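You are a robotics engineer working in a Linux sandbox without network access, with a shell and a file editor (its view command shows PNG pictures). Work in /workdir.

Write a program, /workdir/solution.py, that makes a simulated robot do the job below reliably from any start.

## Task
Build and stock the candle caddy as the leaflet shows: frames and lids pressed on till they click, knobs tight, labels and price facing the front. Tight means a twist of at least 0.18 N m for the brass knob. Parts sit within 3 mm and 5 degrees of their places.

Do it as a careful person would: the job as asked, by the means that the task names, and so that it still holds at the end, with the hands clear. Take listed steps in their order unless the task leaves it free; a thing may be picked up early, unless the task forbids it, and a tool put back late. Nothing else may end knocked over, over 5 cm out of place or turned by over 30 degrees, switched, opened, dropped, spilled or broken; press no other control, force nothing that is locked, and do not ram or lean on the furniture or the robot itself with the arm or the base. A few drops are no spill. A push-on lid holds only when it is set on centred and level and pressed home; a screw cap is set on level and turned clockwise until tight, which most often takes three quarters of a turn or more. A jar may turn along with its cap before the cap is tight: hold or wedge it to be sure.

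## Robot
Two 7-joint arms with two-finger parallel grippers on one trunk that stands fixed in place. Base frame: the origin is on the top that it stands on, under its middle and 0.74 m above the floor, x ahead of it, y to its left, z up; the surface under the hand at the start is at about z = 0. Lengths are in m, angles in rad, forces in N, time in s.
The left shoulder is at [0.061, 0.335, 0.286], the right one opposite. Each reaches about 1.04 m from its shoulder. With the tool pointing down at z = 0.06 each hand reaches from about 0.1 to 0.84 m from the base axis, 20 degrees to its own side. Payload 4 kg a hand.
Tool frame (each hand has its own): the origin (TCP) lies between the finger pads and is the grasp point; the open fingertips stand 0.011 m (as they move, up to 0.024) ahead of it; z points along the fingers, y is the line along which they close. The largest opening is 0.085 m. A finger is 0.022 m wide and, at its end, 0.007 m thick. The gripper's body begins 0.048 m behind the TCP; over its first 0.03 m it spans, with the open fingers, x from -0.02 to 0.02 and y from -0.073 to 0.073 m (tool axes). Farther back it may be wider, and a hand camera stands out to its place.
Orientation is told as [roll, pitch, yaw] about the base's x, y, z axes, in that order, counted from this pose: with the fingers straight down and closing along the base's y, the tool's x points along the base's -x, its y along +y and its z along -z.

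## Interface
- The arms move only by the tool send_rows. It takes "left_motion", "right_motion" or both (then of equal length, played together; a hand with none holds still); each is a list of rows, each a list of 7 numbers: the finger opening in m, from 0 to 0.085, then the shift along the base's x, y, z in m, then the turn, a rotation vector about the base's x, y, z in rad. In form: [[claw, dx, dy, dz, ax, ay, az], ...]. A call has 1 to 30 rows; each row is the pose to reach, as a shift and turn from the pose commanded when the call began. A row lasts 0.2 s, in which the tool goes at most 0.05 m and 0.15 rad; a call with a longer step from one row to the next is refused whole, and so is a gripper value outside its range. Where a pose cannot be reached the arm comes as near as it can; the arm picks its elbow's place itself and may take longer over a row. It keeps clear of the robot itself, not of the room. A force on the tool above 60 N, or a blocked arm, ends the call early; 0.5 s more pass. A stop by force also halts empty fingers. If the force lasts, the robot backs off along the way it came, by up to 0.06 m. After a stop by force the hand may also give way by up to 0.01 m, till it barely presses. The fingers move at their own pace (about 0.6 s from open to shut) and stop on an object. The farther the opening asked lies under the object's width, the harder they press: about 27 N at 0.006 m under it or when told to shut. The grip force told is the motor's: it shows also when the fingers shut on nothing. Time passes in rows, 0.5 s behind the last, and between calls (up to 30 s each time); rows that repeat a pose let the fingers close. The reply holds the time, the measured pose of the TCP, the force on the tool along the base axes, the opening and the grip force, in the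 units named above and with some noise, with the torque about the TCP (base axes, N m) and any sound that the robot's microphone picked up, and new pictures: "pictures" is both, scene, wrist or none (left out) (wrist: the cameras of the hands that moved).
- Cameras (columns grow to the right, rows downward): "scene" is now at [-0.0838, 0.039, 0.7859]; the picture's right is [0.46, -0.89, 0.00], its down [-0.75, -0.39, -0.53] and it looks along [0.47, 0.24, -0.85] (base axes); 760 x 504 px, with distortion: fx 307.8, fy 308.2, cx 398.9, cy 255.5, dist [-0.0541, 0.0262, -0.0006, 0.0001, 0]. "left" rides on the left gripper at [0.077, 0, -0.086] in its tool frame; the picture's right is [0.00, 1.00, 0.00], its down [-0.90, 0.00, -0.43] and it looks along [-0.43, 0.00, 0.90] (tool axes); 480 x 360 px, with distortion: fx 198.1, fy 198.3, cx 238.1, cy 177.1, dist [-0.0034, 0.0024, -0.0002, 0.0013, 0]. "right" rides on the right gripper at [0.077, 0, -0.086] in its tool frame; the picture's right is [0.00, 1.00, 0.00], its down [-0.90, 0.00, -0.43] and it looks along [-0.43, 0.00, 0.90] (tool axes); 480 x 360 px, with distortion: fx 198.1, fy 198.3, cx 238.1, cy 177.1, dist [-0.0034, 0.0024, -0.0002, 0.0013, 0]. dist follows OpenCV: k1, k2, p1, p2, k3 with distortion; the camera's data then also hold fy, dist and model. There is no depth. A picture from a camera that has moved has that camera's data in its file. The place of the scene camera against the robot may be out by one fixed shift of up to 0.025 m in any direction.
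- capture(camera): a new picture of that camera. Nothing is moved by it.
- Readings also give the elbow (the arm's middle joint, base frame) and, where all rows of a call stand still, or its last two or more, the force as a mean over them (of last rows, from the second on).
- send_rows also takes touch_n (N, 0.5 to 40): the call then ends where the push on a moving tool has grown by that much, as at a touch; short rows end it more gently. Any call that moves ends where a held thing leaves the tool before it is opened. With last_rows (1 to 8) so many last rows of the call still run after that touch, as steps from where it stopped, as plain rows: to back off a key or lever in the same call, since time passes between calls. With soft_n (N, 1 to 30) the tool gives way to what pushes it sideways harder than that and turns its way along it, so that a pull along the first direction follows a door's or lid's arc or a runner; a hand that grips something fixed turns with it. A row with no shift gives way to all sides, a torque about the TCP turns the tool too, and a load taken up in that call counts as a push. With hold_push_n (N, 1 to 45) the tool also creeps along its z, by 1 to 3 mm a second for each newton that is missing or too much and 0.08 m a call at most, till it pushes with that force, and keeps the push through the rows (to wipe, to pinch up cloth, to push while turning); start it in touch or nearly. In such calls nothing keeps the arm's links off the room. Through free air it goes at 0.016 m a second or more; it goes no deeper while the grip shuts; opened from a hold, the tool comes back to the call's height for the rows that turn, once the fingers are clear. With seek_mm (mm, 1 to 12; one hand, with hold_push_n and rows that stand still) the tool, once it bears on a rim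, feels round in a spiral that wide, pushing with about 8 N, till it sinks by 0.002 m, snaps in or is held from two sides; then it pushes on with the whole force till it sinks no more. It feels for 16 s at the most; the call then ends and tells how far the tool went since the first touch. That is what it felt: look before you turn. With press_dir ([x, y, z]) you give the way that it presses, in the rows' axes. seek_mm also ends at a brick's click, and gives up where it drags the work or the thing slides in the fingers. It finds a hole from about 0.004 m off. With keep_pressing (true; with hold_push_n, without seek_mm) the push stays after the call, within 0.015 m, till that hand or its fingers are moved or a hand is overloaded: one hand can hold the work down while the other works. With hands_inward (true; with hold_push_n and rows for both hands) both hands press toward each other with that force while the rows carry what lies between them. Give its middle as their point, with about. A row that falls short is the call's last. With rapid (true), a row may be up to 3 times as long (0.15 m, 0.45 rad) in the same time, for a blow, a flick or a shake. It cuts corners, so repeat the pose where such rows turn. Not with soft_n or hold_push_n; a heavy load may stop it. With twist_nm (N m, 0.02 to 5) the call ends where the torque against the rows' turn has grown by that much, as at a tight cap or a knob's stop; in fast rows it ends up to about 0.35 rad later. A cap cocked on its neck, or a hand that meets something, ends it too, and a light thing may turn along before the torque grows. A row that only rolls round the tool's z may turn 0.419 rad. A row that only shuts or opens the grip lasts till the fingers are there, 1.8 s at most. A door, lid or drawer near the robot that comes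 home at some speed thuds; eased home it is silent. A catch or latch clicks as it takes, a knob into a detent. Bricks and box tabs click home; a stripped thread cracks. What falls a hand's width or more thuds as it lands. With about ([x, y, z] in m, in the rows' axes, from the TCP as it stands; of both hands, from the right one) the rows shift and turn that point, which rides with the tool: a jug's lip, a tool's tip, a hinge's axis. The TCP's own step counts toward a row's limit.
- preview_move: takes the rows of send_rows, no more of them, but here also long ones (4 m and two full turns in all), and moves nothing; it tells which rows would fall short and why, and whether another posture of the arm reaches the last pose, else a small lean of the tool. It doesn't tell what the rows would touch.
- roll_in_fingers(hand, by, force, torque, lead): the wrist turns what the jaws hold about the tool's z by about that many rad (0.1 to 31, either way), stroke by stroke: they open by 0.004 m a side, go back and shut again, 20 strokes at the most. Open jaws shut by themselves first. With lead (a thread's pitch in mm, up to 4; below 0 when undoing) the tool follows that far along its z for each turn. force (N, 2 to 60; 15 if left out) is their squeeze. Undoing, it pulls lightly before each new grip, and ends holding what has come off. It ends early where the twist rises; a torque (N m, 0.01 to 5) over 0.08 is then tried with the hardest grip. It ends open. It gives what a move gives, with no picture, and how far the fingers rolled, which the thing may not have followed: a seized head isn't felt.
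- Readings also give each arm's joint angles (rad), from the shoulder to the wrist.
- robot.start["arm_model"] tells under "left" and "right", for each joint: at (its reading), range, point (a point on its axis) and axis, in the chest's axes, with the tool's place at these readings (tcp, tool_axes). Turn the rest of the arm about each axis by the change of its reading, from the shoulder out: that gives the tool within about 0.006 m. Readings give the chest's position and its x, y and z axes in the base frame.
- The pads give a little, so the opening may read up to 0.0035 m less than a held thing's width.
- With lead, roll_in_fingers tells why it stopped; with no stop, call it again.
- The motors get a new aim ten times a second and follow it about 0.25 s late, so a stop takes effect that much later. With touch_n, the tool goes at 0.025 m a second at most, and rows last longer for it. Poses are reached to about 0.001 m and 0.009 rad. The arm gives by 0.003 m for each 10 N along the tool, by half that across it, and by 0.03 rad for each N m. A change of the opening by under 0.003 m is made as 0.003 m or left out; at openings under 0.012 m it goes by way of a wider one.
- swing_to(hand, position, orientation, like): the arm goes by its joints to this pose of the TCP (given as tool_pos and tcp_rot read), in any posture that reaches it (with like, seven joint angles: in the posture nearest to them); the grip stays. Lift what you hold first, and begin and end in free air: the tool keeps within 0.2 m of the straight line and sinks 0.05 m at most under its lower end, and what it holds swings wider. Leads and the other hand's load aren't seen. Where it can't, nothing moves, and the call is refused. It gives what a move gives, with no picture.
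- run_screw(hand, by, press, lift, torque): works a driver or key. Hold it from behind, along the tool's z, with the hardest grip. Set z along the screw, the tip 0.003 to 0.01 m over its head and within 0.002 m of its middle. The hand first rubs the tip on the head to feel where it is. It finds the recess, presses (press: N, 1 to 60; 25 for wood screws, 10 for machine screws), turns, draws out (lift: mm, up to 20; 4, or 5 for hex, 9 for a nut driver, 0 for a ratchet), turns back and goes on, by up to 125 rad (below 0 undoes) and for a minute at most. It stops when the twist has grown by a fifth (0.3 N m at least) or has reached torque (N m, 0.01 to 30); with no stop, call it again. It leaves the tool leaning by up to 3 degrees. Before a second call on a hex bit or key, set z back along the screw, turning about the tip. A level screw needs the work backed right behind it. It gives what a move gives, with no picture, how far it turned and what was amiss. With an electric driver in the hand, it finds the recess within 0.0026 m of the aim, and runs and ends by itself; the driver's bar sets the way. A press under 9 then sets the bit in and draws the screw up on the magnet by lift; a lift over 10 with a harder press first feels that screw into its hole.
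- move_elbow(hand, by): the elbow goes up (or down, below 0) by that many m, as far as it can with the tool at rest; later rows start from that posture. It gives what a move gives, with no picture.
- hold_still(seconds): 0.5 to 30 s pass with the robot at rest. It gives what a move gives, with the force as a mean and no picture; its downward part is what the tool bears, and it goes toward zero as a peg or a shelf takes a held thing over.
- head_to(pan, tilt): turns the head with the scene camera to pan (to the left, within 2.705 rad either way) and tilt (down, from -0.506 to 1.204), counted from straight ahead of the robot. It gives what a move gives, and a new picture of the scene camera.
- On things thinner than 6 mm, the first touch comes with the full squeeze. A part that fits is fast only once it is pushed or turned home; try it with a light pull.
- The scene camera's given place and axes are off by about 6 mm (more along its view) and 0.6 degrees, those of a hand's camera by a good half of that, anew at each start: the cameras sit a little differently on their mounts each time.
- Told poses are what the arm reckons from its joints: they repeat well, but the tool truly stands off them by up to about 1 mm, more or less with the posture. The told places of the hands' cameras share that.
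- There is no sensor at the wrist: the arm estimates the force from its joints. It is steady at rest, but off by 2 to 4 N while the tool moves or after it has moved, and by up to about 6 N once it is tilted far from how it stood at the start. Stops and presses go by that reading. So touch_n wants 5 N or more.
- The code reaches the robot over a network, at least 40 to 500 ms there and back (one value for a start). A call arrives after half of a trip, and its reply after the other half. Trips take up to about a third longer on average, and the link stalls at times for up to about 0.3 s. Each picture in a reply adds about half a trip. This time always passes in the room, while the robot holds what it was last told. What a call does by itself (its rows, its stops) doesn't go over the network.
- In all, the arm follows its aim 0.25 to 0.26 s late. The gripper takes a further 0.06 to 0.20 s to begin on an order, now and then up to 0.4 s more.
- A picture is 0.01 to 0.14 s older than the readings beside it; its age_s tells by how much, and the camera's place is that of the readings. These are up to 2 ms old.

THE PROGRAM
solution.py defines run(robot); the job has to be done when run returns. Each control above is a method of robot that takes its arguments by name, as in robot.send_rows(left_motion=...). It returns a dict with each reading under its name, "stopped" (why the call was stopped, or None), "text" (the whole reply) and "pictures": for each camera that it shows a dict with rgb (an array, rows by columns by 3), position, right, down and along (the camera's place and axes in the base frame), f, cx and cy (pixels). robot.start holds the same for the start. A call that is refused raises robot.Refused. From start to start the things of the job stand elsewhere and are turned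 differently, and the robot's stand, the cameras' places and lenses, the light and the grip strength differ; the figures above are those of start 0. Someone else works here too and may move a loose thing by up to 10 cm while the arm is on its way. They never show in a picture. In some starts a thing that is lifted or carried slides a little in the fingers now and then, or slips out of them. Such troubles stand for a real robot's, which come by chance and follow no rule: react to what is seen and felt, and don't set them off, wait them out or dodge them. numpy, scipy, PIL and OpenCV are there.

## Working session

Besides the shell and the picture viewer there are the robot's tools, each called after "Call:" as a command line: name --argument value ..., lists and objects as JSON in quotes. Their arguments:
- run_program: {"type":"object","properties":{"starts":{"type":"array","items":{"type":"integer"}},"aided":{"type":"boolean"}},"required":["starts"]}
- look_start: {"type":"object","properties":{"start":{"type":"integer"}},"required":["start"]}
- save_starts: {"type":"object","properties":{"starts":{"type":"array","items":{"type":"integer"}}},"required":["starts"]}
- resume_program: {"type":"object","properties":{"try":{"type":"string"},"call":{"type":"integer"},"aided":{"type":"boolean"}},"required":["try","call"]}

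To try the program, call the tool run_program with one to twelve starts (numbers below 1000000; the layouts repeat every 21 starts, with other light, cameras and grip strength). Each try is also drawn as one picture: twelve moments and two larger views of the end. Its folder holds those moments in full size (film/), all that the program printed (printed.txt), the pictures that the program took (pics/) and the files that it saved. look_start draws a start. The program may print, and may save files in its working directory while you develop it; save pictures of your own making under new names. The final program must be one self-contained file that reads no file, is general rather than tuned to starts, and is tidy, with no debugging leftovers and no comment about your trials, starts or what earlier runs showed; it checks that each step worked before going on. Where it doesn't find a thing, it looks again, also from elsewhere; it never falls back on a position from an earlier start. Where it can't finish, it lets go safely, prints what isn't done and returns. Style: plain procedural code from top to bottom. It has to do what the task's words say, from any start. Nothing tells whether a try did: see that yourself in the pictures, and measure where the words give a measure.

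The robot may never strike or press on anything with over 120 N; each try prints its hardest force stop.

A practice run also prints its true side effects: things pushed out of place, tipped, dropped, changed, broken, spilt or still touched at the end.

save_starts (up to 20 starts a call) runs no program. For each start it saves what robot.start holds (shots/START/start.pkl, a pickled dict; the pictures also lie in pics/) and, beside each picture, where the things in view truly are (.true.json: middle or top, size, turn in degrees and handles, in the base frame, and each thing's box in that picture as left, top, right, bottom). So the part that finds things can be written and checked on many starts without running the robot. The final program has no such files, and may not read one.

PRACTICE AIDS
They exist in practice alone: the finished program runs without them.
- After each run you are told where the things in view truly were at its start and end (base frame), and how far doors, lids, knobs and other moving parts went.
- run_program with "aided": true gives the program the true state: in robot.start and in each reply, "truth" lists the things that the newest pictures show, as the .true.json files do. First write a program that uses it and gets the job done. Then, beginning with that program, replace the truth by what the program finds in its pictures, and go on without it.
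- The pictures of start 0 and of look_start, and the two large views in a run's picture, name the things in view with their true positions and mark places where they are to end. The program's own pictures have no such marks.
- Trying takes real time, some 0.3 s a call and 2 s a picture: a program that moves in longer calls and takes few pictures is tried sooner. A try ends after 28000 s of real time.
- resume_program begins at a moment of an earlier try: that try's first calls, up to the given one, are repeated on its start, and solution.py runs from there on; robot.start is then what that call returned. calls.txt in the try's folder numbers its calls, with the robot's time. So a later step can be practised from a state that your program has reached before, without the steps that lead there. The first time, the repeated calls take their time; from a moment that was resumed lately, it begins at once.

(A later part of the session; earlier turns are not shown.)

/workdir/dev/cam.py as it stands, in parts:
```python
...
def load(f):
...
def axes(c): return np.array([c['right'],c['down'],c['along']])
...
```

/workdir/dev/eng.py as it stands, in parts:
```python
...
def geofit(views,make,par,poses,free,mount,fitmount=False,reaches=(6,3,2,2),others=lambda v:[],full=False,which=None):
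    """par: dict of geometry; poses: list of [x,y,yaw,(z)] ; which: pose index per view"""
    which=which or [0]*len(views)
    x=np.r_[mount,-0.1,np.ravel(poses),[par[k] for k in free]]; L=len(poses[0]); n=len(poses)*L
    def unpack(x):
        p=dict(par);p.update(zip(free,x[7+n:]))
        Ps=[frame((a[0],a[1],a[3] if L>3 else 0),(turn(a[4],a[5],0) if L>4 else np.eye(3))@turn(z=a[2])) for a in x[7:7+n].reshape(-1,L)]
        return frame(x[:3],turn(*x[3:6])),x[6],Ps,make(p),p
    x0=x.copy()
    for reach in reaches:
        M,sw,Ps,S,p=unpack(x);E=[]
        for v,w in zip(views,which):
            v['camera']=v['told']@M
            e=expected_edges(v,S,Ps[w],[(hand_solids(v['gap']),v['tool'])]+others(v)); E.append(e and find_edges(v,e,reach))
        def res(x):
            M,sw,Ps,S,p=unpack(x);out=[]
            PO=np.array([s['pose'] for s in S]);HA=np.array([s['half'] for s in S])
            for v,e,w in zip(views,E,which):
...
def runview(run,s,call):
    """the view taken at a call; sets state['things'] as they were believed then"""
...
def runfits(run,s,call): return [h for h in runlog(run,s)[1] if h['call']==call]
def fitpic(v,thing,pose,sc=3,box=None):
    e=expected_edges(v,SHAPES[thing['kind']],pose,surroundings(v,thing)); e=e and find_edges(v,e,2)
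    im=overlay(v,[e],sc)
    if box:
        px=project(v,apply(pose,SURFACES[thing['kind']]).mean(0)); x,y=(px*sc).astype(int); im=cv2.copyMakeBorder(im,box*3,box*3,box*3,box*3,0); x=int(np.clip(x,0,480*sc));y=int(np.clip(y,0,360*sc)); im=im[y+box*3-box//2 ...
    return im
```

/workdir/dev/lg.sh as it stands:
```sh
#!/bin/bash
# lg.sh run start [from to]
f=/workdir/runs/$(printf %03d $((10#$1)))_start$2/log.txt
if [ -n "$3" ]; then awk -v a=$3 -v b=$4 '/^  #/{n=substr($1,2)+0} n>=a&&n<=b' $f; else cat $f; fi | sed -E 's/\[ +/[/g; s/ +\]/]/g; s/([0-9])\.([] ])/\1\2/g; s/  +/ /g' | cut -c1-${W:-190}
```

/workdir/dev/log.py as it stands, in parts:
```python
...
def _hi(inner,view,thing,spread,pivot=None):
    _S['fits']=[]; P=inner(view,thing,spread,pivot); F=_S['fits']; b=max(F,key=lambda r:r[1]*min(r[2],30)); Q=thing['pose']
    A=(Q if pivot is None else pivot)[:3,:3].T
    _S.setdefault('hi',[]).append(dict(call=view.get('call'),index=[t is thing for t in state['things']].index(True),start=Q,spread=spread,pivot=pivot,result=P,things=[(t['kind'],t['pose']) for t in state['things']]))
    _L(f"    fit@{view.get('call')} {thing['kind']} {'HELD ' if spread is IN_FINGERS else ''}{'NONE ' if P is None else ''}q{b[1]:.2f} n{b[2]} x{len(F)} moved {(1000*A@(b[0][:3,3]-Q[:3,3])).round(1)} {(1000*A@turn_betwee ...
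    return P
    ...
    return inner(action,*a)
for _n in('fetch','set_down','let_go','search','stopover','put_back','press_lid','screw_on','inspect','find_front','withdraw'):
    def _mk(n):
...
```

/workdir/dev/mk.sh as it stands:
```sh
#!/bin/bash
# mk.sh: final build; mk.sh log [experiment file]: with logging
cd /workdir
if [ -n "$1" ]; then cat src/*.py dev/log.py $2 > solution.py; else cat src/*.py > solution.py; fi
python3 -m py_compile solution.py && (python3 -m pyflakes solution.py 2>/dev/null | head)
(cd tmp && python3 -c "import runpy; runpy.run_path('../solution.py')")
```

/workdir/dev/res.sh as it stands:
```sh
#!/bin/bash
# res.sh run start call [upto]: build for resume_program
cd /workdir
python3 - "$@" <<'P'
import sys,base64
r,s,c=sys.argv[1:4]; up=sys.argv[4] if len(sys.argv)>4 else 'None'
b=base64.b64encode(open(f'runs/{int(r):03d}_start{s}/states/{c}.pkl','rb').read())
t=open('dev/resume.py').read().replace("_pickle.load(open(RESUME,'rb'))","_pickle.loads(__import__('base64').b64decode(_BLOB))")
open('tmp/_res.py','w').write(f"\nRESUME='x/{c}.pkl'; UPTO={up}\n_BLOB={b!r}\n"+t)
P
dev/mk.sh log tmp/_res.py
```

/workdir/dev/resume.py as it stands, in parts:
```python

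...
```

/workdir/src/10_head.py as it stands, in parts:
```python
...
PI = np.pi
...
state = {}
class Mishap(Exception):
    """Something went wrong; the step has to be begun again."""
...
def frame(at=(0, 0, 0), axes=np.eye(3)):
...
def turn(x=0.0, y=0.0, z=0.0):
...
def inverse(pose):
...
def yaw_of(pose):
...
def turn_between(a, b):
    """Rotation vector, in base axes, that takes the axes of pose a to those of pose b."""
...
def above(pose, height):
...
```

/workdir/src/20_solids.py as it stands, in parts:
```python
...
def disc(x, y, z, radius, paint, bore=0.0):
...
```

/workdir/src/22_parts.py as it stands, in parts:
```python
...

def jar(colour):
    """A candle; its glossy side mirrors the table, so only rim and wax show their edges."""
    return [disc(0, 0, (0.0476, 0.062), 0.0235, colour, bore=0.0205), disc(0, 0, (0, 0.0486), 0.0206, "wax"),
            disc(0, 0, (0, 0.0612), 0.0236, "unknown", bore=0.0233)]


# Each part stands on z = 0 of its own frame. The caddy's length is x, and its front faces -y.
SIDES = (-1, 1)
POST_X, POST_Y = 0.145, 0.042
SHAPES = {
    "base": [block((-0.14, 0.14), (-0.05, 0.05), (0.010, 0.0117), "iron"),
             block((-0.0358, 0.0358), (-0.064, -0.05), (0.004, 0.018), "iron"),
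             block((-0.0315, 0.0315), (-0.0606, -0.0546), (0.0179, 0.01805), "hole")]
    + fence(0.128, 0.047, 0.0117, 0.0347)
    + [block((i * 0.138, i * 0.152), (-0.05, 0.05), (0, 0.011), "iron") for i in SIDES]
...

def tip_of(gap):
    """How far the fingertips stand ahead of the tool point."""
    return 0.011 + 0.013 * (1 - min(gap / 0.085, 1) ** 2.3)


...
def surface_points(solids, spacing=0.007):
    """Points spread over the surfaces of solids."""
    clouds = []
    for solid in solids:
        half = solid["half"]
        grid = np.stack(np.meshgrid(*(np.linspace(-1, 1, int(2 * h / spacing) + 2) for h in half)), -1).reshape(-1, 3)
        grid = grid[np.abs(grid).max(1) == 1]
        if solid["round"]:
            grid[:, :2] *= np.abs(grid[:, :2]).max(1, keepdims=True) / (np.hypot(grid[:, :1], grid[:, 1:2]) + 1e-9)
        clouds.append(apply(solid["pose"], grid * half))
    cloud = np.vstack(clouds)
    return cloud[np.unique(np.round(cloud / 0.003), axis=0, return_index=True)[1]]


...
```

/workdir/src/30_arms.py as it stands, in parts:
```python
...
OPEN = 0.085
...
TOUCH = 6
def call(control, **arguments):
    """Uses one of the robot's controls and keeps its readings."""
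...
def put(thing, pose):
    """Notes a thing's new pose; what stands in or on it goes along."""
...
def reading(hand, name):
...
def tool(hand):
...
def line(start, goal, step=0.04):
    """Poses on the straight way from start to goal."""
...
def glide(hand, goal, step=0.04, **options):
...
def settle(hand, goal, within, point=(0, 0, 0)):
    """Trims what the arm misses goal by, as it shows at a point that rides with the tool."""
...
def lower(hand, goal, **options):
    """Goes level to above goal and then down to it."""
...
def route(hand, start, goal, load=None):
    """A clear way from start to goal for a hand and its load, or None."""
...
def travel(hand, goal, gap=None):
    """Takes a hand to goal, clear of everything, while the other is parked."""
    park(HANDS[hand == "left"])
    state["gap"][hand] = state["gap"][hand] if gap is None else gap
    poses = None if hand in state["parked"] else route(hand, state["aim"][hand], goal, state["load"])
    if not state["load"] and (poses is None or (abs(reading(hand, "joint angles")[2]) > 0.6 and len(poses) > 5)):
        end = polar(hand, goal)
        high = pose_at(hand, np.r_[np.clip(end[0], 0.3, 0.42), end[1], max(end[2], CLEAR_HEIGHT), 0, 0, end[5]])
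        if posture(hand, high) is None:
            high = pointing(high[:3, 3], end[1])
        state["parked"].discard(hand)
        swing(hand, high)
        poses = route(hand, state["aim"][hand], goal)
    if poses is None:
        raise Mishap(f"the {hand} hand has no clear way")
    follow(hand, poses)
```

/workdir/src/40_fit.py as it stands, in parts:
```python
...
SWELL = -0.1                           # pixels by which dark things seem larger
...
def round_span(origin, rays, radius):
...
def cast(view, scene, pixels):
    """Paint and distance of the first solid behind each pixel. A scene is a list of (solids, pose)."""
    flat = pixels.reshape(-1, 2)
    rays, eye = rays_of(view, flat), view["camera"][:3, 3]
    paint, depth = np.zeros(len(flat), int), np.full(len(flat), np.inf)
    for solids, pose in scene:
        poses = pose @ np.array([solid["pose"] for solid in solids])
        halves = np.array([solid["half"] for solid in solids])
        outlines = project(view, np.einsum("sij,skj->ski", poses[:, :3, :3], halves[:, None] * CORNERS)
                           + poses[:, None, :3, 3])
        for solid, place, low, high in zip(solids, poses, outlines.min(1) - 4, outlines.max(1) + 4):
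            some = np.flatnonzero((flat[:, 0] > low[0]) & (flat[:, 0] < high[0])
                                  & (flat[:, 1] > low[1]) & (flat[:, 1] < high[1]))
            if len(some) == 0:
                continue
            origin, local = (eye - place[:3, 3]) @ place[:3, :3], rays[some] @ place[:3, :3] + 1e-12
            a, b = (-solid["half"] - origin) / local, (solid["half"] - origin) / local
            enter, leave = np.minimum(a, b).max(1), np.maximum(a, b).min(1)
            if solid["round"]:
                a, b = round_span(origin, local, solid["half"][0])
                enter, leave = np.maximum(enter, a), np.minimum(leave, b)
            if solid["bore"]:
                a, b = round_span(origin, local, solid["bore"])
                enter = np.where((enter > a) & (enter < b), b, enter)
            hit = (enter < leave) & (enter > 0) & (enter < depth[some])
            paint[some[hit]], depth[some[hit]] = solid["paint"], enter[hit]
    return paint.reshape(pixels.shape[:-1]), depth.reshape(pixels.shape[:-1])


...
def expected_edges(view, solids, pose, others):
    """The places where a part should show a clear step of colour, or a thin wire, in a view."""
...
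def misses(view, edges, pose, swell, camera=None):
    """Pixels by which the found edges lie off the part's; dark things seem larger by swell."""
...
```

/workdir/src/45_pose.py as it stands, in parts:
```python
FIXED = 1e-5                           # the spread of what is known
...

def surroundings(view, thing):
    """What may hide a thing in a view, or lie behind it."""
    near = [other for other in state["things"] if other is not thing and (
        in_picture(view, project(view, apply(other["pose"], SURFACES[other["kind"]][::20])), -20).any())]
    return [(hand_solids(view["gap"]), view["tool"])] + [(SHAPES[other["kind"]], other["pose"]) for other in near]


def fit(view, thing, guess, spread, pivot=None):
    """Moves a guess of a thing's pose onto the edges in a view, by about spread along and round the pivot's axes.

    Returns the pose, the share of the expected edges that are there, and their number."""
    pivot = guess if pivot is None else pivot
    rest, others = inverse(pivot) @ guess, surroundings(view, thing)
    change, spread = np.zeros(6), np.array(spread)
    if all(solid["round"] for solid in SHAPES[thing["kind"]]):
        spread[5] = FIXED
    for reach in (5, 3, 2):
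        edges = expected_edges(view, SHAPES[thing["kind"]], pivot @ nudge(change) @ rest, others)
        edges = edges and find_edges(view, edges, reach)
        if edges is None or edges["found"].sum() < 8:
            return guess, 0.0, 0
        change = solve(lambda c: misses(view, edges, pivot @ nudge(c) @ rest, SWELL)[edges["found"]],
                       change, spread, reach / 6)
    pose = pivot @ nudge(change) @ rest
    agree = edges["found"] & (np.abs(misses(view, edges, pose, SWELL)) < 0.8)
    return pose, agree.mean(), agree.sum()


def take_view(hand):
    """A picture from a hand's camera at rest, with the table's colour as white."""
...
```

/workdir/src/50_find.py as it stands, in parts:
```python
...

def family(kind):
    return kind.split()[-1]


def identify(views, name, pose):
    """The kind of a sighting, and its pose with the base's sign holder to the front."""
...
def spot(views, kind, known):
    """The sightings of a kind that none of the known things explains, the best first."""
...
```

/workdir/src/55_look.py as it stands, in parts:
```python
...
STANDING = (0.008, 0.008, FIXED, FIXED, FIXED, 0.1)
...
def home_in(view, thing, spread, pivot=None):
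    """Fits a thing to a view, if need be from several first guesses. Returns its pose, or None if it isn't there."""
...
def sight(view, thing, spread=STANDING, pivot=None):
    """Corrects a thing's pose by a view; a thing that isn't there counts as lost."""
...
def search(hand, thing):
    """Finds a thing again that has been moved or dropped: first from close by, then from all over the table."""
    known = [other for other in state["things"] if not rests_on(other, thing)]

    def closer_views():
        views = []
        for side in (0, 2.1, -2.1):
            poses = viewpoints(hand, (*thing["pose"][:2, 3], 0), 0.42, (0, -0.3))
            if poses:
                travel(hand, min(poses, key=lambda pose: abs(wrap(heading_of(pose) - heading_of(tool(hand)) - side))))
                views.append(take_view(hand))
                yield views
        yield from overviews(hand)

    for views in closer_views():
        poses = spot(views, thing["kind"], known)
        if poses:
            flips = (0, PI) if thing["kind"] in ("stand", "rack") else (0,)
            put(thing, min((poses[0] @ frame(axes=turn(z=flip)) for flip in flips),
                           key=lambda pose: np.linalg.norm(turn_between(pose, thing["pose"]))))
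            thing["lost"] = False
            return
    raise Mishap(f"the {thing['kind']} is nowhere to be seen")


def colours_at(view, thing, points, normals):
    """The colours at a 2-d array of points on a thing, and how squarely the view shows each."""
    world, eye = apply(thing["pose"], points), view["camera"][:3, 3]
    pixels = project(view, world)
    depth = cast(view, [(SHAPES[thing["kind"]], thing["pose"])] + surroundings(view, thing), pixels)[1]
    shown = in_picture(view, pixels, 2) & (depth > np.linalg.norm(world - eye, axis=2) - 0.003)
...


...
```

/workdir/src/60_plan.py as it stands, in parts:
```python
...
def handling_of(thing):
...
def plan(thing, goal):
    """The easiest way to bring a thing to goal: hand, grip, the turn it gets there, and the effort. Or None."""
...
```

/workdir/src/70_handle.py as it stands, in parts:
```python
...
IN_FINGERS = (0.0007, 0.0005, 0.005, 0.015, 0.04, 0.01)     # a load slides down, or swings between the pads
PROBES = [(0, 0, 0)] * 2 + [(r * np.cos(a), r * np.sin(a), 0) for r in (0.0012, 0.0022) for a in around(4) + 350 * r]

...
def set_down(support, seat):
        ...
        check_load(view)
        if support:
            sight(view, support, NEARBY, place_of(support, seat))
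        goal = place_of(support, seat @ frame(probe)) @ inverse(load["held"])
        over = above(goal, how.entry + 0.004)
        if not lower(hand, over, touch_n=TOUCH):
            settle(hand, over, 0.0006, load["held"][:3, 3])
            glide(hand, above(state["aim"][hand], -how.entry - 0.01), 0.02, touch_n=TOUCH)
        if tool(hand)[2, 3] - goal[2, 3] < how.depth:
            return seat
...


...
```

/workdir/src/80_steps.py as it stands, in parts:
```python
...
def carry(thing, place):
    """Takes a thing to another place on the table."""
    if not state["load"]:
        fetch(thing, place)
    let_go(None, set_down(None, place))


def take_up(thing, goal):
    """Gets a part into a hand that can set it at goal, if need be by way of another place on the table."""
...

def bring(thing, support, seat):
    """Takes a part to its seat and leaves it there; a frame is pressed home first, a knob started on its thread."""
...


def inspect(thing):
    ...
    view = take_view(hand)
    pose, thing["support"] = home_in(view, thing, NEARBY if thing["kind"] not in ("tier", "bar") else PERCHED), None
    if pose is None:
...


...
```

View /workdir/tmp/a.png

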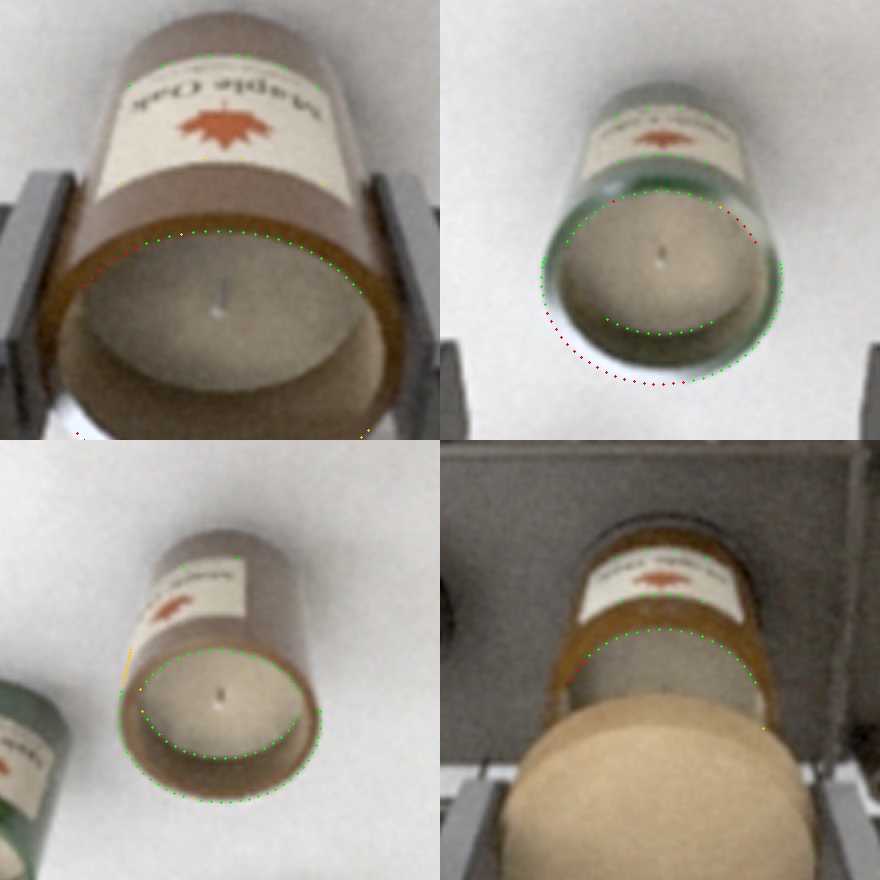

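```bash
cd /workdir && cat > dev/sub.py <<'E'
def sub(f,a,b,n=1):
    import glob
    f=glob.glob('/workdir/src/'+f+'*')[0] if '/' not in f else f
    s=open(f).read(); assert s.count(a)>=1,(f,a); open(f,'w').write(s.replace(a,b,n))
def between(f,a,b,new):
    import glob
    f=glob.glob('/workdir/src/'+f+'*')[0] if '/' not in f else f
    s=open(f).read(); i=s.index(a); j=s.index(b,i) if b else len(s); open(f,'w').write(s[:i]+new+s[j:])
E
python3 - <<'E'
exec(open('/workdir/dev/sub.py').read())
sub('40','''            if solid["bore"]:
                a, b = round_span(origin, local, solid["bore"])''','''            if "arc" in solid:
                in_front = -(origin[1] + a * local[:, 1]) > solid["half"][0] * np.cos(solid["arc"])
                enter = np.where((enter == a) & in_front, enter, np.inf)
            if solid["bore"]:
                a, b = round_span(origin, local, solid["bore"])''')
sub('40','''    if solid["round"]:
        for radius in''','''    if "arc" in solid:
        angles = np.linspace(-0.9, 0.9, int(2 * solid["arc"] * half[0] / spacing) + 2) * solid["arc"]
        x, y = np.sin(angles), -np.cos(angles)
        for side in SIDES:
            points.append(np.column_stack([x, y, np.full(len(x), side)]))
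            directions.append(np.column_stack([-y, x, np.zeros(len(x))]))
            line((side * np.sin(solid["arc"]), -np.cos(solid["arc"]), 0), 2)
    elif solid["round"]:
        for radius in''')
E
cat > tmp/a.py <<'E'
exec(open('dev/eng.py').read())
def labelled(p,colour='brown'):
    return [disc(0, 0, (0.0476, p['top']), p['R'], colour, bore=p['bore']), disc(0, 0, (0, p['wax']), p['bore']+0.0001, "wax"),
            disc(0, 0, (0, 0.0612), p['R']+0.0001, "unknown", bore=p['R']-0.0002),
            dict(disc(0,0,(p['z0'],p['z1']),p['R']+0.0003,'label'),arc=p['half']),dict(disc(0,0,(0.008,0.0605),p['R']+0.0002,colour),arc=1.15)]
par=dict(top=0.062,bore=0.0205,wax=0.0486,half=0.82,z0=0.021,z1=0.052,R=0.0235)
ims=[]
for c,dy in ((153,0),(126,0),(77,24.9),(184,0)):
    v=runview(23,0,c); h=[h for h in runfits(23,0,c) if 'candle' in h['things'][h['index']][0]][-1]
    state['things']=[dict(kind=k,pose=P,support=None) for k,P in h['things']]; t=state['things'][h['index']]
    SHAPES[t['kind']]=labelled(par,t['kind'].split()[0])
    ims.append(fitpic(v,t,(h['result'] if h['result'] is not None else h['start'])@frame(axes=turn(z=np.radians(dy))),4,400))
cv2.imwrite('tmp/a.png',np.vstack([np.hstack(ims[:2]),np.hstack(ims[2:])]))
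for half in (0.78,0.82,0.86):
  par['half']=half
  for calls in ((143,146,149,153,158,162),(123,126,130)):
    V=[runview(23,0,c) for c in calls]; h=[h for h in runfits(23,0,calls[-1])][-1]
    P=h['result']; col=h['things'][h['index']][0].split()[0]
    Mt=inverse(V[0]['told'])@V[0]['camera']; m=np.r_[Mt[:3,3],Rotation.from_matrix(Mt[:3,:3]).as_rotvec()]
    r=geofit(V,lambda p:labelled(p,col),par,[[*P[:2,3],yaw_of(P)]],['z0','z1','top','wax','bore'],m,reaches=(4,3,2,2))
    print(half,np.degrees(yaw_of(r[1][0])))
E
python3 tmp/a.py
```

```text
mount [ 0.0003 -0.0036  0.      0.0041  0.0006 -0.0077] swell -0.1 poses [0.3425 0.686  1.8153] mad 0.30117192266422865 728
{'z0': 21.96, 'z1': 52.47, 'top': 62.55, 'wax': 48.67, 'bore': 20.31}
0.78 104.00749519183958
mount [ 0.0003 -0.0036  0.      0.0041  0.0006 -0.0077] swell -0.1 poses [0.4194 0.5644 0.7681] mad 0.19833731833982748 415
{'z0': 21.9, 'z1': 52.57, 'top': 62.65, 'wax': 48.05, 'bore': 20.55}
0.78 44.011292201499565
mount [ 0.0003 -0.0036  0.      0.0041  0.0006 -0.0077] swell -0.1 poses [0.3424 0.686  1.8189] mad 0.3192869921850968 713
{'z0': 21.87, 'z1': 52.38, 'top': 62.51, 'wax': 48.57, 'bore': 20.34}
0.82 104.21662034812421
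mount [ 0.0003 -0.0036  0.      0.0041  0.0006 -0.0077] swell -0.1 poses [0.4196 0.5643 0.8082] mad 0.14967912590658447 345
{'z0': 22.44, 'z1': 52.95, 'top': 62.79, 'wax': 48.39, 'bore': 20.45}
0.82 46.30687087042323
mount [ 0.0003 -0.0036  0.      0.0041  0.0006 -0.0077] swell -0.1 poses [0.3425 0.6863 1.889 ] mad 0.2413642648281782 607
{'z0': 22.31, 'z1': 52.74, 'top': 62.58, 'wax': 48.49, 'bore': 20.38}
0.86 108.2321929913634
mount [ 0.0003 -0.0036  0.      0.0041  0.0006 -0.0077] swell -0.1 poses [0.4196 0.5643 0.85  ] mad 0.1414202760032256 338
{'z0': 22.51, 'z1': 53.01, 'top': 62.81, 'wax': 48.45, 'bore': 20.44}
0.86 48.7015917757462
```

```bash
cd /workdir && sed -i 's/for half in (0.78,0.82,0.86)/for half in (0.75,0.765,0.78,0.795)/; s/^  par\[.half.\]=half/  par.update(half=half,z0=0.022,z1=0.0525,top=0.0625)/' tmp/a.py && cat >> tmp/a.py <<'E'
    for v,e in zip(V,r[4]):
        k=(e['owner']==3)&e['found']&(abs(e['shares'][:,2])<0.999); m=misses(v,e,r[1][0],SWELL)*e['swell']
        print('   side edges outward',[round(float(np.median(-m[k&(e['shares'][:,0]*s>0)])),2) for s in(-1,1) if (k&(e['shares'][:,0]*s>0)).any()],end='')
    print()
E
python3 tmp/a.py 2>&1 | grep -v "^mount"
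```

```text
{'z0': 22.2, 'z1': 52.68, 'top': 62.55, 'wax': 48.4, 'bore': 20.4}
0.75 102.39085586533287
   side edges outward []   side edges outward [0.14, 0.76]   side edges outward [-0.4, 0.4]   side edges outward [-0.06, 0.84]   side edges outward [0.13, 0.27]   side edges outward [1.02, -0.13]
{'z0': 21.1, 'z1': 52.0, 'top': 62.36, 'wax': 47.79, 'bore': 20.73}
0.75 42.86098914381987
   side edges outward [-0.15]   side edges outward [-0.27, 0.39]   side edges outward [0.96, 0.02]
{'z0': 22.08, 'z1': 52.57, 'top': 62.54, 'wax': 48.51, 'bore': 20.36}
0.765 103.13072077079673
   side edges outward []   side edges outward [-0.06]   side edges outward [-0.58, 0.21]   side edges outward [-0.35, 0.48]   side edges outward [-0.05, 0.02]   side edges outward [0.76, -0.5]
{'z0': 21.66, 'z1': 52.41, 'top': 62.52, 'wax': 47.75, 'bore': 20.58}
0.765 42.391703296074404
   side edges outward [-0.58]   side edges outward [-0.77, 0.32]   side edges outward [0.32, -0.14]
{'z0': 21.97, 'z1': 52.47, 'top': 62.54, 'wax': 48.67, 'bore': 20.31}
0.78 104.00621560720987
   side edges outward []   side edges outward [-0.22]   side edges outward [-0.77]   side edges outward [-0.65, 0.21]   side edges outward [-0.22]   side edges outward [0.46, -0.8]
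{'z0': 21.9, 'z1': 52.57, 'top': 62.65, 'wax': 48.06, 'bore': 20.55}
0.78 44.03729299034288
   side edges outward [-0.48]   side edges outward [-1.13, 0.16]   side edges outward [-0.1, -0.47]
{'z0': 22.07, 'z1': 52.57, 'top': 62.53, 'wax': 48.43, 'bore': 20.39}
0.795 102.63884345469481
   side edges outward []   side edges outward [-0.97]   side edges outward []   side edges outward [-1.0, -0.04]   side edges outward []   side edges outward [0.13, -1.05]
{'z0': 21.97, 'z1': 52.62, 'top': 62.67, 'wax': 48.08, 'bore': 20.54}
0.795 44.92179806550491
   side edges outward [-0.44]   side edges outward [-1.13]   side edges outward [-0.06, -1.07]
```

```bash
cd /workdir && python3 - <<'E'
exec(open('/workdir/dev/sub.py').read())
between('22','def jar','# Each part','''def jar(colour):
    """A candle; its glossy side mirrors the table, so only rim and wax show their edges."""
    return [disc(0, 0, (0.0476, 0.0625), 0.0235, colour, bore=0.0204), disc(0, 0, (0, 0.0484), 0.0205, "wax"),
            disc(0, 0, (0, 0.0612), 0.0236, "unknown", bore=0.0233)]


def label(colour):
    """A candle's label and the glass round it: skins that reach by an arc to either side of the front."""
    return [dict(disc(0, 0, (0.022, 0.0525), 0.0238, "label"), arc=0.762),
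            dict(disc(0, 0, (0.008, 0.0605), 0.0237, colour), arc=1.15)]


''')
between('45','def fit(','    for reach in','''def solids_of(thing):
    """A thing's shape as far as it is known: a candle's with its label, the base's with the frames in it."""
    solids = SHAPES[thing["kind"]]
    if family(thing["kind"]) == "candle" and thing.get("front"):
        return solids + label(thing["kind"].split()[0])
    return solids + [dict(solid, pose=inverse(thing["pose"]) @ other["pose"] @ solid["pose"])
                     for other in state["things"] for solid in SHAPES["frame"]
                     if thing["kind"] == "base" and other["kind"] == "frame" and other["support"] is thing]


def fit(view, thing, guess, spread, pivot=None):
    """Moves a guess of a thing's pose onto the edges in a view, by about spread along and round the pivot's axes.

    Returns the pose, the share of the expected edges that are there, and their number."""
    pivot = guess if pivot is None else pivot
    rest, solids, others = inverse(pivot) @ guess, solids_of(thing), surroundings(view, thing)
    change, spread = np.zeros(6), np.array(spread)
    if all(solid["round"] and "arc" not in solid for solid in solids):
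        spread[5] = FIXED
''')
sub('45','expected_edges(view, SHAPES[thing["kind"]], pivot','expected_edges(view, solids, pivot')
sub('45','''    near = [other for other in state["things"] if other is not thing and (
''','''    near = [other for other in state["things"] if other is not thing and not fast_in(other, thing) and (
''')
sub('45','''def surroundings''','''def fast_in(thing, other):
    return thing["support"] is other and (thing["kind"], other["kind"]) == ("frame", "base")


def surroundings''')
sub('45','''                     for other in state["things"] for solid in SHAPES["frame"]
                     if thing["kind"] == "base" and other["kind"] == "frame" and other["support"] is thing]''','''                     for other in state["things"] if fast_in(other, thing) for solid in SHAPES[other["kind"]]]''')
sub('50','''def family(kind):
    return kind.split()[-1]


''','')
sub('22','''def tip_of''','''def family(kind):
    return kind.split()[-1]


def tip_of''')
between('55','''    for views in closer_views():''','def colours_at','''    for views in closer_views():
        pose = home_in(views[-1], thing, STANDING)
        for place in spot(views, thing["kind"], known)[:1] if pose is None else ():
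            turns = {"base": [0], "stand": [0, PI], "rack": [0, PI], "tier": [0, PI], "bar": [0, PI]}.get(
                thing["kind"], [yaw_of(thing["pose"])])
            pose = min((place @ frame(axes=turn(z=angle)) for angle in turns),
                       key=lambda pose: np.linalg.norm(turn_between(pose, thing["pose"])))
        if pose is not None:
            put(thing, pose)
            thing.update(lost=False, front=False)
            return
    raise Mishap(f"the {thing['kind']} is nowhere to be seen")


''')
between('30','''    poses = None if hand in state["parked"]''','''        end = polar''','''    if hand not in state["parked"] and abs(reading(hand, "joint angles")[2]) > 0.5:
        call("move_elbow", hand=hand, by=0.2)
    poses = None if hand in state["parked"] else route(hand, state["aim"][hand], goal, state["load"])
    if poses is None and not state["load"]:
''')
sub('70','''        if support:
            sight''','''        if support and load["thing"]["kind"] not in LONG:
            sight''')
sub('70','''        if not lower(hand, over, touch_n=TOUCH):
            settle(hand, over, 0.0006, load["held"][:3, 3])
            glide(hand, above(state["aim"][hand], -how.entry - 0.01), 0.02, touch_n=TOUCH)
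        if tool(hand)[2, 3] - goal[2, 3] < how.depth:''','''        landed = lower(hand, over, touch_n=TOUCH)
        if not landed:
            settle(hand, over, 0.0006, load["held"][:3, 3])
            landed = glide(hand, above(state["aim"][hand], -how.entry - 0.013), 0.02, touch_n=TOUCH)
        if landed and tool(hand)[2, 3] - goal[2, 3] < how.depth:''')
sub('70','PROBES =','LONG = ("tier", "bar")                 # in the hand, these hide the caddy\nPROBES =')
sub('80','thing["kind"] not in ("tier", "bar") else','thing["kind"] not in LONG else')
sub('80','''    if not state["load"]:
        take_up(thing, support["pose"] @ seat)
''','''    if not state["load"]:
        if thing["kind"] in LONG:
            look_ahead(thing, support, seat)
        take_up(thing, support["pose"] @ seat)
''')
sub('80','''def bring(''','''def look_ahead(thing, support, seat):
    """Looks at a support with the empty hand, from where that will hold a part over its seat."""
    way = plan(thing, support["pose"] @ seat)
    if way:
        travel(way["hand"], above(support["pose"] @ seat @ way["spin"] @ way["grip"], handling_of(thing).hover), OPEN)
        sight(take_view(way["hand"]), support)


def bring(''')
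sub('dev/log.py',"'inspect',","'inspect','look_ahead',")
sub('dev/eng.py',"SHAPES[thing['kind']],pose,surroundings","solids_of(thing),pose,surroundings")
sub('dev/log.py',"things=[(t['kind'],t['pose']) for t in state['things']]))","things=[(t['kind'],t['pose']) for t in state['things']],full=_pickle.loads(_pickle.dumps(state['things']))))")
E
cat >> dev/eng.py <<'E'
def runfit(run,s,call,k=-1):
    """view, thing and record of the k-th fit at a call, with state['things'] as they were"""
    v=runview(run,s,call); h=runfits(run,s,call)[k]; state['things']=pickle.loads(pickle.dumps(h['full']))
    return v,state['things'][h['index']],h
def grid(ims,cols):
    ims=ims+[0*ims[0]]*(-len(ims)%cols); return np.vstack([np.hstack(ims[i:i+cols]) for i in range(0,len(ims),cols)])
E
dev/res.sh 23 0 276
```

```text
(no output)
```

Call:
resume_program --try "runs/023_start0" --call 276 --aided true

```text
start 0: the program ran to its end; ended at 884 s after 330 calls; force stops 0; side effects: none; picture: runs/024_start0/film.png
truly, at the start (base frame, m): caddy base middle [0.374, 0.226, 0.018], turned 86.0 degrees; upper tier middle [0.513, 0.259, 0.014], turned 91.0 degrees; wooden handle bar middle [0.18, 0.222, 0.008], turned -94.0 degrees; small brown candle middle [0.438, 0.478, 0.031], turned 98.0 degrees; small green candle middle [0.421, 0.565, 0.031], turned 43.0 degrees; small brown candle middle [0.344, 0.687, 0.031], turned 103.0 degrees; small green candle middle [0.281, 0.519, 0.031], turned 104.0 degrees; small brown candle middle [0.243, 0.618, 0.031], turned 174.0 degrees; chalk price sign middle [0.553, 0.686, 0.023], turned 111.0 degrees; end frame middle [0.278, -0.141, 0.131], turned 82.0 degrees; brass knob middle [0.571, 0.471, 0.012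], turned 115.0 degrees; end frame middle [0.29, -0.052, 0.131], turned 82.0 degrees; brass knob middle [0.544, 0.552, 0.012], turned 101.0 degrees; small candle lid middle [0.564, 0.027, 0.009], turned 107.0 degrees; small candle lid middle [0.528, -0.05, 0.009], turned 111.0 degrees; small candle lid middle [0.563, -0.187, 0.009], turned 86.0 degrees
truly, at the end (base frame, m): caddy base middle [0.374, 0.225, 0.018], turned 86.0 degrees; upper tier middle [0.367, 0.226, 0.142], turned 86.0 degrees; wooden handle bar middle [0.367, 0.225, 0.242], turned -94.0 degrees; small brown candle middle [0.362, 0.142, 0.043], turned 86.0 degrees; small green candle middle [0.368, 0.225, 0.043], turned 86.0 degrees; small brown candle middle [0.374, 0.31, 0.043], turned 86.0 degrees; small green candle middle [0.362, 0.176, 0.162], turned 85.0 degrees; small brown candle middle [0.369, 0.276, 0.162], turned 85.0 degrees; chalk price sign middle [0.553, 0.686, 0.023], turned 111.0 degrees; end frame middle [0.378, 0.371, 0.137], turned 86.0 degrees; brass knob middle [0.62, 0.516, 0.013], turned 157.0 degrees; end frame middle [0.357, 0.081, 0.137], turned 86.0 degrees; brass knob middle [0.544, 0.552, 0.012], turned 101.0 degrees; small candle lid middle [0.368, 0.225, 0.077], turned 103.0 degrees; small candle lid middle [0.374, 0.31, 0.077], turned 131.0 degrees; small candle lid middle [0.369, 0.276, 0.196], turned 125.0 degrees
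Trying again: the green candle has slipped out
Trying again: the knob has slipped out
Trying again: the fingers have missed the knob
Trying again: the knob is not where it was
Trying again: the knob is not where it was
Trying again: the frame is not where it was
Trying again: the frame is not where it was
Trying again: the knob is not where it was
Trying again: the knob is not where it was
Stopped: the knob is not where it was.
```

```bash
cd /workdir && dev/lg.sh 24 0 | grep -v "^ #.* l 1 p\|plan " | awk '/== install/{c++} c<=2' | cut -c1-165
```

```text
== install tier call 276 t439 real 240 cpu 1
 - look_ahead
 #277 t441 l 5 p[366.5 223.9 312] F[0 1 1] gap85.2 q3 -0.07 q7 1.30
 fit@279 base q0.97 n363 x1 moved [0.7 0.5 0] [-0 -0 1] at [366.3 225.6 -0] ERR -0.7 0.1 -0.0 yaw 0.1 tilt 0
 - fetch
 #280 t445 l 10 p[508.1 255.8 103.7] F[-1 -0 -1] gap75.2 q3 0.01 q7 1.40
 fit@282 tier q0.86 n208 x2 moved [-2.9 -4.8 -0] [0 0 9] at [512.8 253.2 -0] ERR -0.2 -5.8 -0.0 yaw 0.6 tilt 0
 #283 t450 l 6 {'touch_n': 6} p[513.1 253 24.5] F[-1 0 0] gap75.2 q3 0.00 q7 1.38
 fit@286 tier q0.72 n395 x5 moved [3 0.2 -0] [-0 0 -2] at [512.6 256.1 -0] ERR -0.4 -2.9 -0.0 yaw 0.5 tilt 0
 #287 t454 l 5 p[512.7 253.4 104] F[-0 -1 -4] gap59.2 q3 0.02 q7 1.39
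 - set_down
 #288 t458 l 11 p[365.8 222.3 311.8] F[-0 0 -2] gap59.2 q3 -0.09 q7 1.30
 fit@290 tier HELD q0.78 n421 x1 moved [0.3 0.3 5.1] [-1 18 -4] at [365.8 225.1 282.2] ERR -1.2 -2.9 3.2 yaw 0.2 tilt 1
 #291 t460 l 2 {'touch_n': 6} p[366.3 222.1 295.8] F[-1 0 -1] gap59.2 q3 -0.10 q7 1.27
 #292 t462 l 8 {'touch_n': 6} p[366.1 221.6 264.3] F[-0 -0 -2] gap59.2 q3 -0.10 q7 1.27 STOP stopped in row 3 (left hand): the force on the tool changed by as much a
 #293 t464 l 3 p[366.8 222.6 317.3] F[-1 -1 -3] gap59.2 q3 -0.10 q7 1.28
 fit@295 tier HELD q0.78 n418 x1 moved [-0.3 -0.2 -0.1] [2 -2 -1] at [366.5 226 287.5] ERR -0.5 -3.0 0.5 yaw 0.3 tilt 0
 #296 t466 l 3 {'touch_n': 6} p[366.4 222.7 296.3] F[-0 -1 -2] gap59.2 q3 -0.10 q7 1.28
 #300 t471 l 8 {'touch_n': 6} p[365.7 221.7 264.4] F[-0 0 -3] gap59.2 q3 -0.11 q7 1.27 STOP stopped in row 3 (left hand): the force on the tool changed by as much as
 #301 t472 l 3 p[366.2 221.8 318] F[0 -0 -3] gap59.2 q3 -0.11 q7 1.28
 fit@303 tier HELD q0.80 n435 x1 moved [-0.5 0.3 0.1] [-0 1 -1] at [365.9 226 287.7] ERR -1.1 -2.0 0.7 yaw -0.2 tilt 0
 #304 t475 l 3 {'touch_n': 6} p[366.4 222.8 296.3] F[-1 0 -2] gap59.2 q3 -0.11 q7 1.28
 #305 t476 l 8 {'touch_n': 6} p[366.4 223 292.1] F[-1 -0 -2] gap59.2 q3 -0.11 q7 1.27 STOP stopped in row 1 (left hand): the force on the tool changed by as much as 
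 #306 t477 l 2 p[367.4 222.7 317.8] F[-1 -0 -4] gap59.2 q3 -0.11 q7 1.28
 fit@308 tier HELD q0.81 n439 x1 moved [-0.7 -0.1 -0.2] [1 0 1] at [367 227.5 288] ERR -1.0 -1.5 1.0 yaw 0.3 tilt 0
 #309 t480 l 3 {'touch_n': 6} p[365.5 219.9 296.3] F[0 1 -2] gap59.2 q3 -0.12 q7 1.26
 #310 t486 l 8 {'touch_n': 6} p[365.9 219.8 158.1] F[-2 -0 -2] gap59.2 q3 -0.12 q7 1.22 STOP stopped in row 8 (left hand): the force on the tool changed by as much a
 - let_go
 #312 t489 l 4 p[365.9 220 239.2] F[0 -1 -1] gap75.6 q3 -0.13 q7 1.25
 - inspect
 fit@314 tier q1.00 n195 x1 moved [1 0.5 0.7] [-4 2 4] at [365.9 226.6 128.3] ERR -0.1 0.6 0.3 yaw 0.4 tilt 0
== install green candle call 314 t490 real 282 cpu 3
 - find_front
 #315 t494 l 17 p[271.5 499 145.4] F[0 0 -0] gap75.6 q3 0.32 q7 1.85
 fit@317 green candle q1.00 n74 x5 moved [8 3.1 -0] [-0 -0 -0] at [280 519.1 -0] ERR -1.0 0.1 -0.0 yaw -104.0 tilt 0
 front@317 False turned 74.0 off camera -74 ERR -1.0 0.1 -0.0 yaw -30.0 tilt 0
 #318 t499 l 15 p[287.2 509.7 145.3] F[1 -0 -0] gap75.6 q3 0.59 q7 1.02
 fit@320 green candle q0.96 n74 x1 moved [0.3 -0.3 -0] [0 -0 0] at [280.4 519.3 -0] ERR -0.6 0.3 -0.0 yaw -30.0 tilt 0
 front@320 False turned 4.0 off camera -11 ERR -0.6 0.3 -0.0 yaw -26.0 tilt 0
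 #321 t501 l move_elbow {'by': 0.2} p[287.7 509.9 145.2] F[1 -0 -0] gap75.6 q3 0.58 q7 1.02
 TEXT ['left hand out of reach, approached as far as the arm can: row 1']
 #322 t502 l 4 p[288.9 516.3 145.2] F[-0 -0 -1] gap75.6 q3 0.65 q7 0.79
 fit@324 green candle q0.96 n75 x1 moved [-0.1 0 -0] [-0 -0 -0] at [280.3 519.2 -0] ERR -0.7 0.2 -0.0 yaw -26.0 tilt 0
 front@324 True turned 26.8 off camera -15 ERR -0.7 0.2 -0.0 yaw 0.8 tilt 0
 - fetch
 #325 t506 l move_elbow {'by': 0.2} p[289.1 516.5 145.1] F[-0 0 -0] gap75.6 q3 0.43 q7 0.68
 TEXT ['left hand out of reach, approached as far as the arm can: row 1']
 #326 t507 l 4 p[279.9 519.8 111.6] F[-1 -0 -1] gap63.6 q3 0.43 q7 0.72
 fit@328 brown candle q0.92 n59 x5 moved [5.4 6.6 -0] [0 0 0] at [241.4 618.6 -0] ERR -1.6 0.6 -0.0 yaw -174.0 tilt 0
 fit@328 green candle q0.76 n124 x1 moved [0.3 0.1 0] [0 -0 -8] at [280.1 519.4 -0] ERR -0.9 0.4 -0.0 yaw 0.4 tilt 0
 #329 t512 l 4 {'touch_n': 6} p[280 520.1 51.6] F[-1 1 -0] gap63.6 q3 0.28 q7 0.86
 fit@333 green candle q0.82 n139 x1 moved [-0.5 0.2 0] [0 0 -0] at [280.1 518.9 -0] ERR -0.9 -0.1 -0.0 yaw 0.3 tilt 0
 #334 t517 l 4 p[280.1 519.8 111.7] F[-1 -1 -1] gap35.6 q3 0.41 q7 0.73 STOP stopped in row 4 (left hand): the held thing left the tool; the commanded pose is now th
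!!! MISHAP ('the green candle has slipped out',) call 334 follow < glide < rise < fetch < take_up < bring < install < persist
 - search
 #335 t519 l 7 p[342 545.4 308.2] F[-1 -0 -0] gap35.6 q3 0.46 q7 0.32
 fit@337 green candle q0.94 n33 x1 moved [-6.4 3.4 -0] [-0 0 -26] at [278.5 512.5 -0] ERR -0.5 -1.5 -0.0 yaw 0.9 tilt 0
 - find_front
 #338 t522 l 7 p[293.7 519.5 144.4] F[-0 -1 1] gap35.6 q3 0.42 q7 0.40
 fit@340 green candle q0.99 n74 x1 moved [0.7 0 -0] [-0 0 0] at [278.3 513.2 -0] ERR -0.7 -0.8 -0.0 yaw 0.9 tilt 0
 front@340 True turned -0.5 off camera 10 ERR -0.7 -0.8 -0.0 yaw 0.3 tilt 0
 - fetch
 #341 t525 l 4 p[277.9 513.8 111.7] F[-0 -0 -1] gap63.6 q3 0.35 q7 0.70
 fit@343 green candle q0.93 n117 x4 moved [0.1 0.2 -0] [0 -0 9] at [278.1 513.3 -0] ERR -0.9 -0.7 -0.0 yaw 0.9 tilt 0
 #344 t530 l 5 {'touch_n': 6} p[277.9 513.2 51.2] F[-1 0 0] gap63.6 q3 0.22 q7 0.82
 fit@347 green candle q0.79 n134 x1 moved [0 0.1 0] [0 0 -3] at [278 513.3 -0] ERR -1.0 -0.7 -0.0 yaw 0.7 tilt 0
 #348 t534 l 3 p[277.7 513 111.2] F[0 0 -3] gap46.8 q3 0.35 q7 0.69
 - set_down
 #349 t539 l 21 p[367.2 174.7 251.8] F[1 0 -1] gap46.8 q3 -0.12 q7 -0.42
 fit@352 green candle HELD q0.89 n131 x1 moved [0.7 -0.1 -0.9] [2 1 0] at [363 176.7 172.3] ERR -0.0 0.7 1.3 yaw 1.2 tilt 1
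 front@352 True turned -0.6 off camera 1 ERR -0.0 0.7 1.3 yaw 0.5 tilt 1
 fit@352 tier q0.98 n347 x1 moved [-0.1 0.7 0] [-0 -0 -0] at [365.2 226.6 128.3] ERR -0.8 0.6 0.3 yaw 0.3 tilt 0
 #353 t543 l 3 {'touch_n': 6} p[360.7 176.8 193.2] F[-0 -0 -2] gap46.8 q3 -0.06 q7 -0.43
 #354 t544 l 2 {'touch_n': 6} p[361.6 176.7 182.4] F[-0 -0 -1] gap46.8 q3 -0.06 q7 -0.43 STOP stopped in row 2 (left hand): the force on the tool changed by as much 
 - let_go
 #356 t546 l 4 p[361.3 176.5 243.3] F[-0 0 -2] gap63.2 q3 -0.06 q7 -0.42
 - inspect
 fit@358 green candle q0.97 n99 x1 moved [-0.3 -0.4 0] [0 -0 6] at [362.4 176.3 131.5] ERR -0.6 0.3 0.5 yaw 0.7 tilt 0
 front@358 True turned -0.4 off camera 1 ERR -0.6 0.3 0.5 yaw 0.3 tilt 0
```

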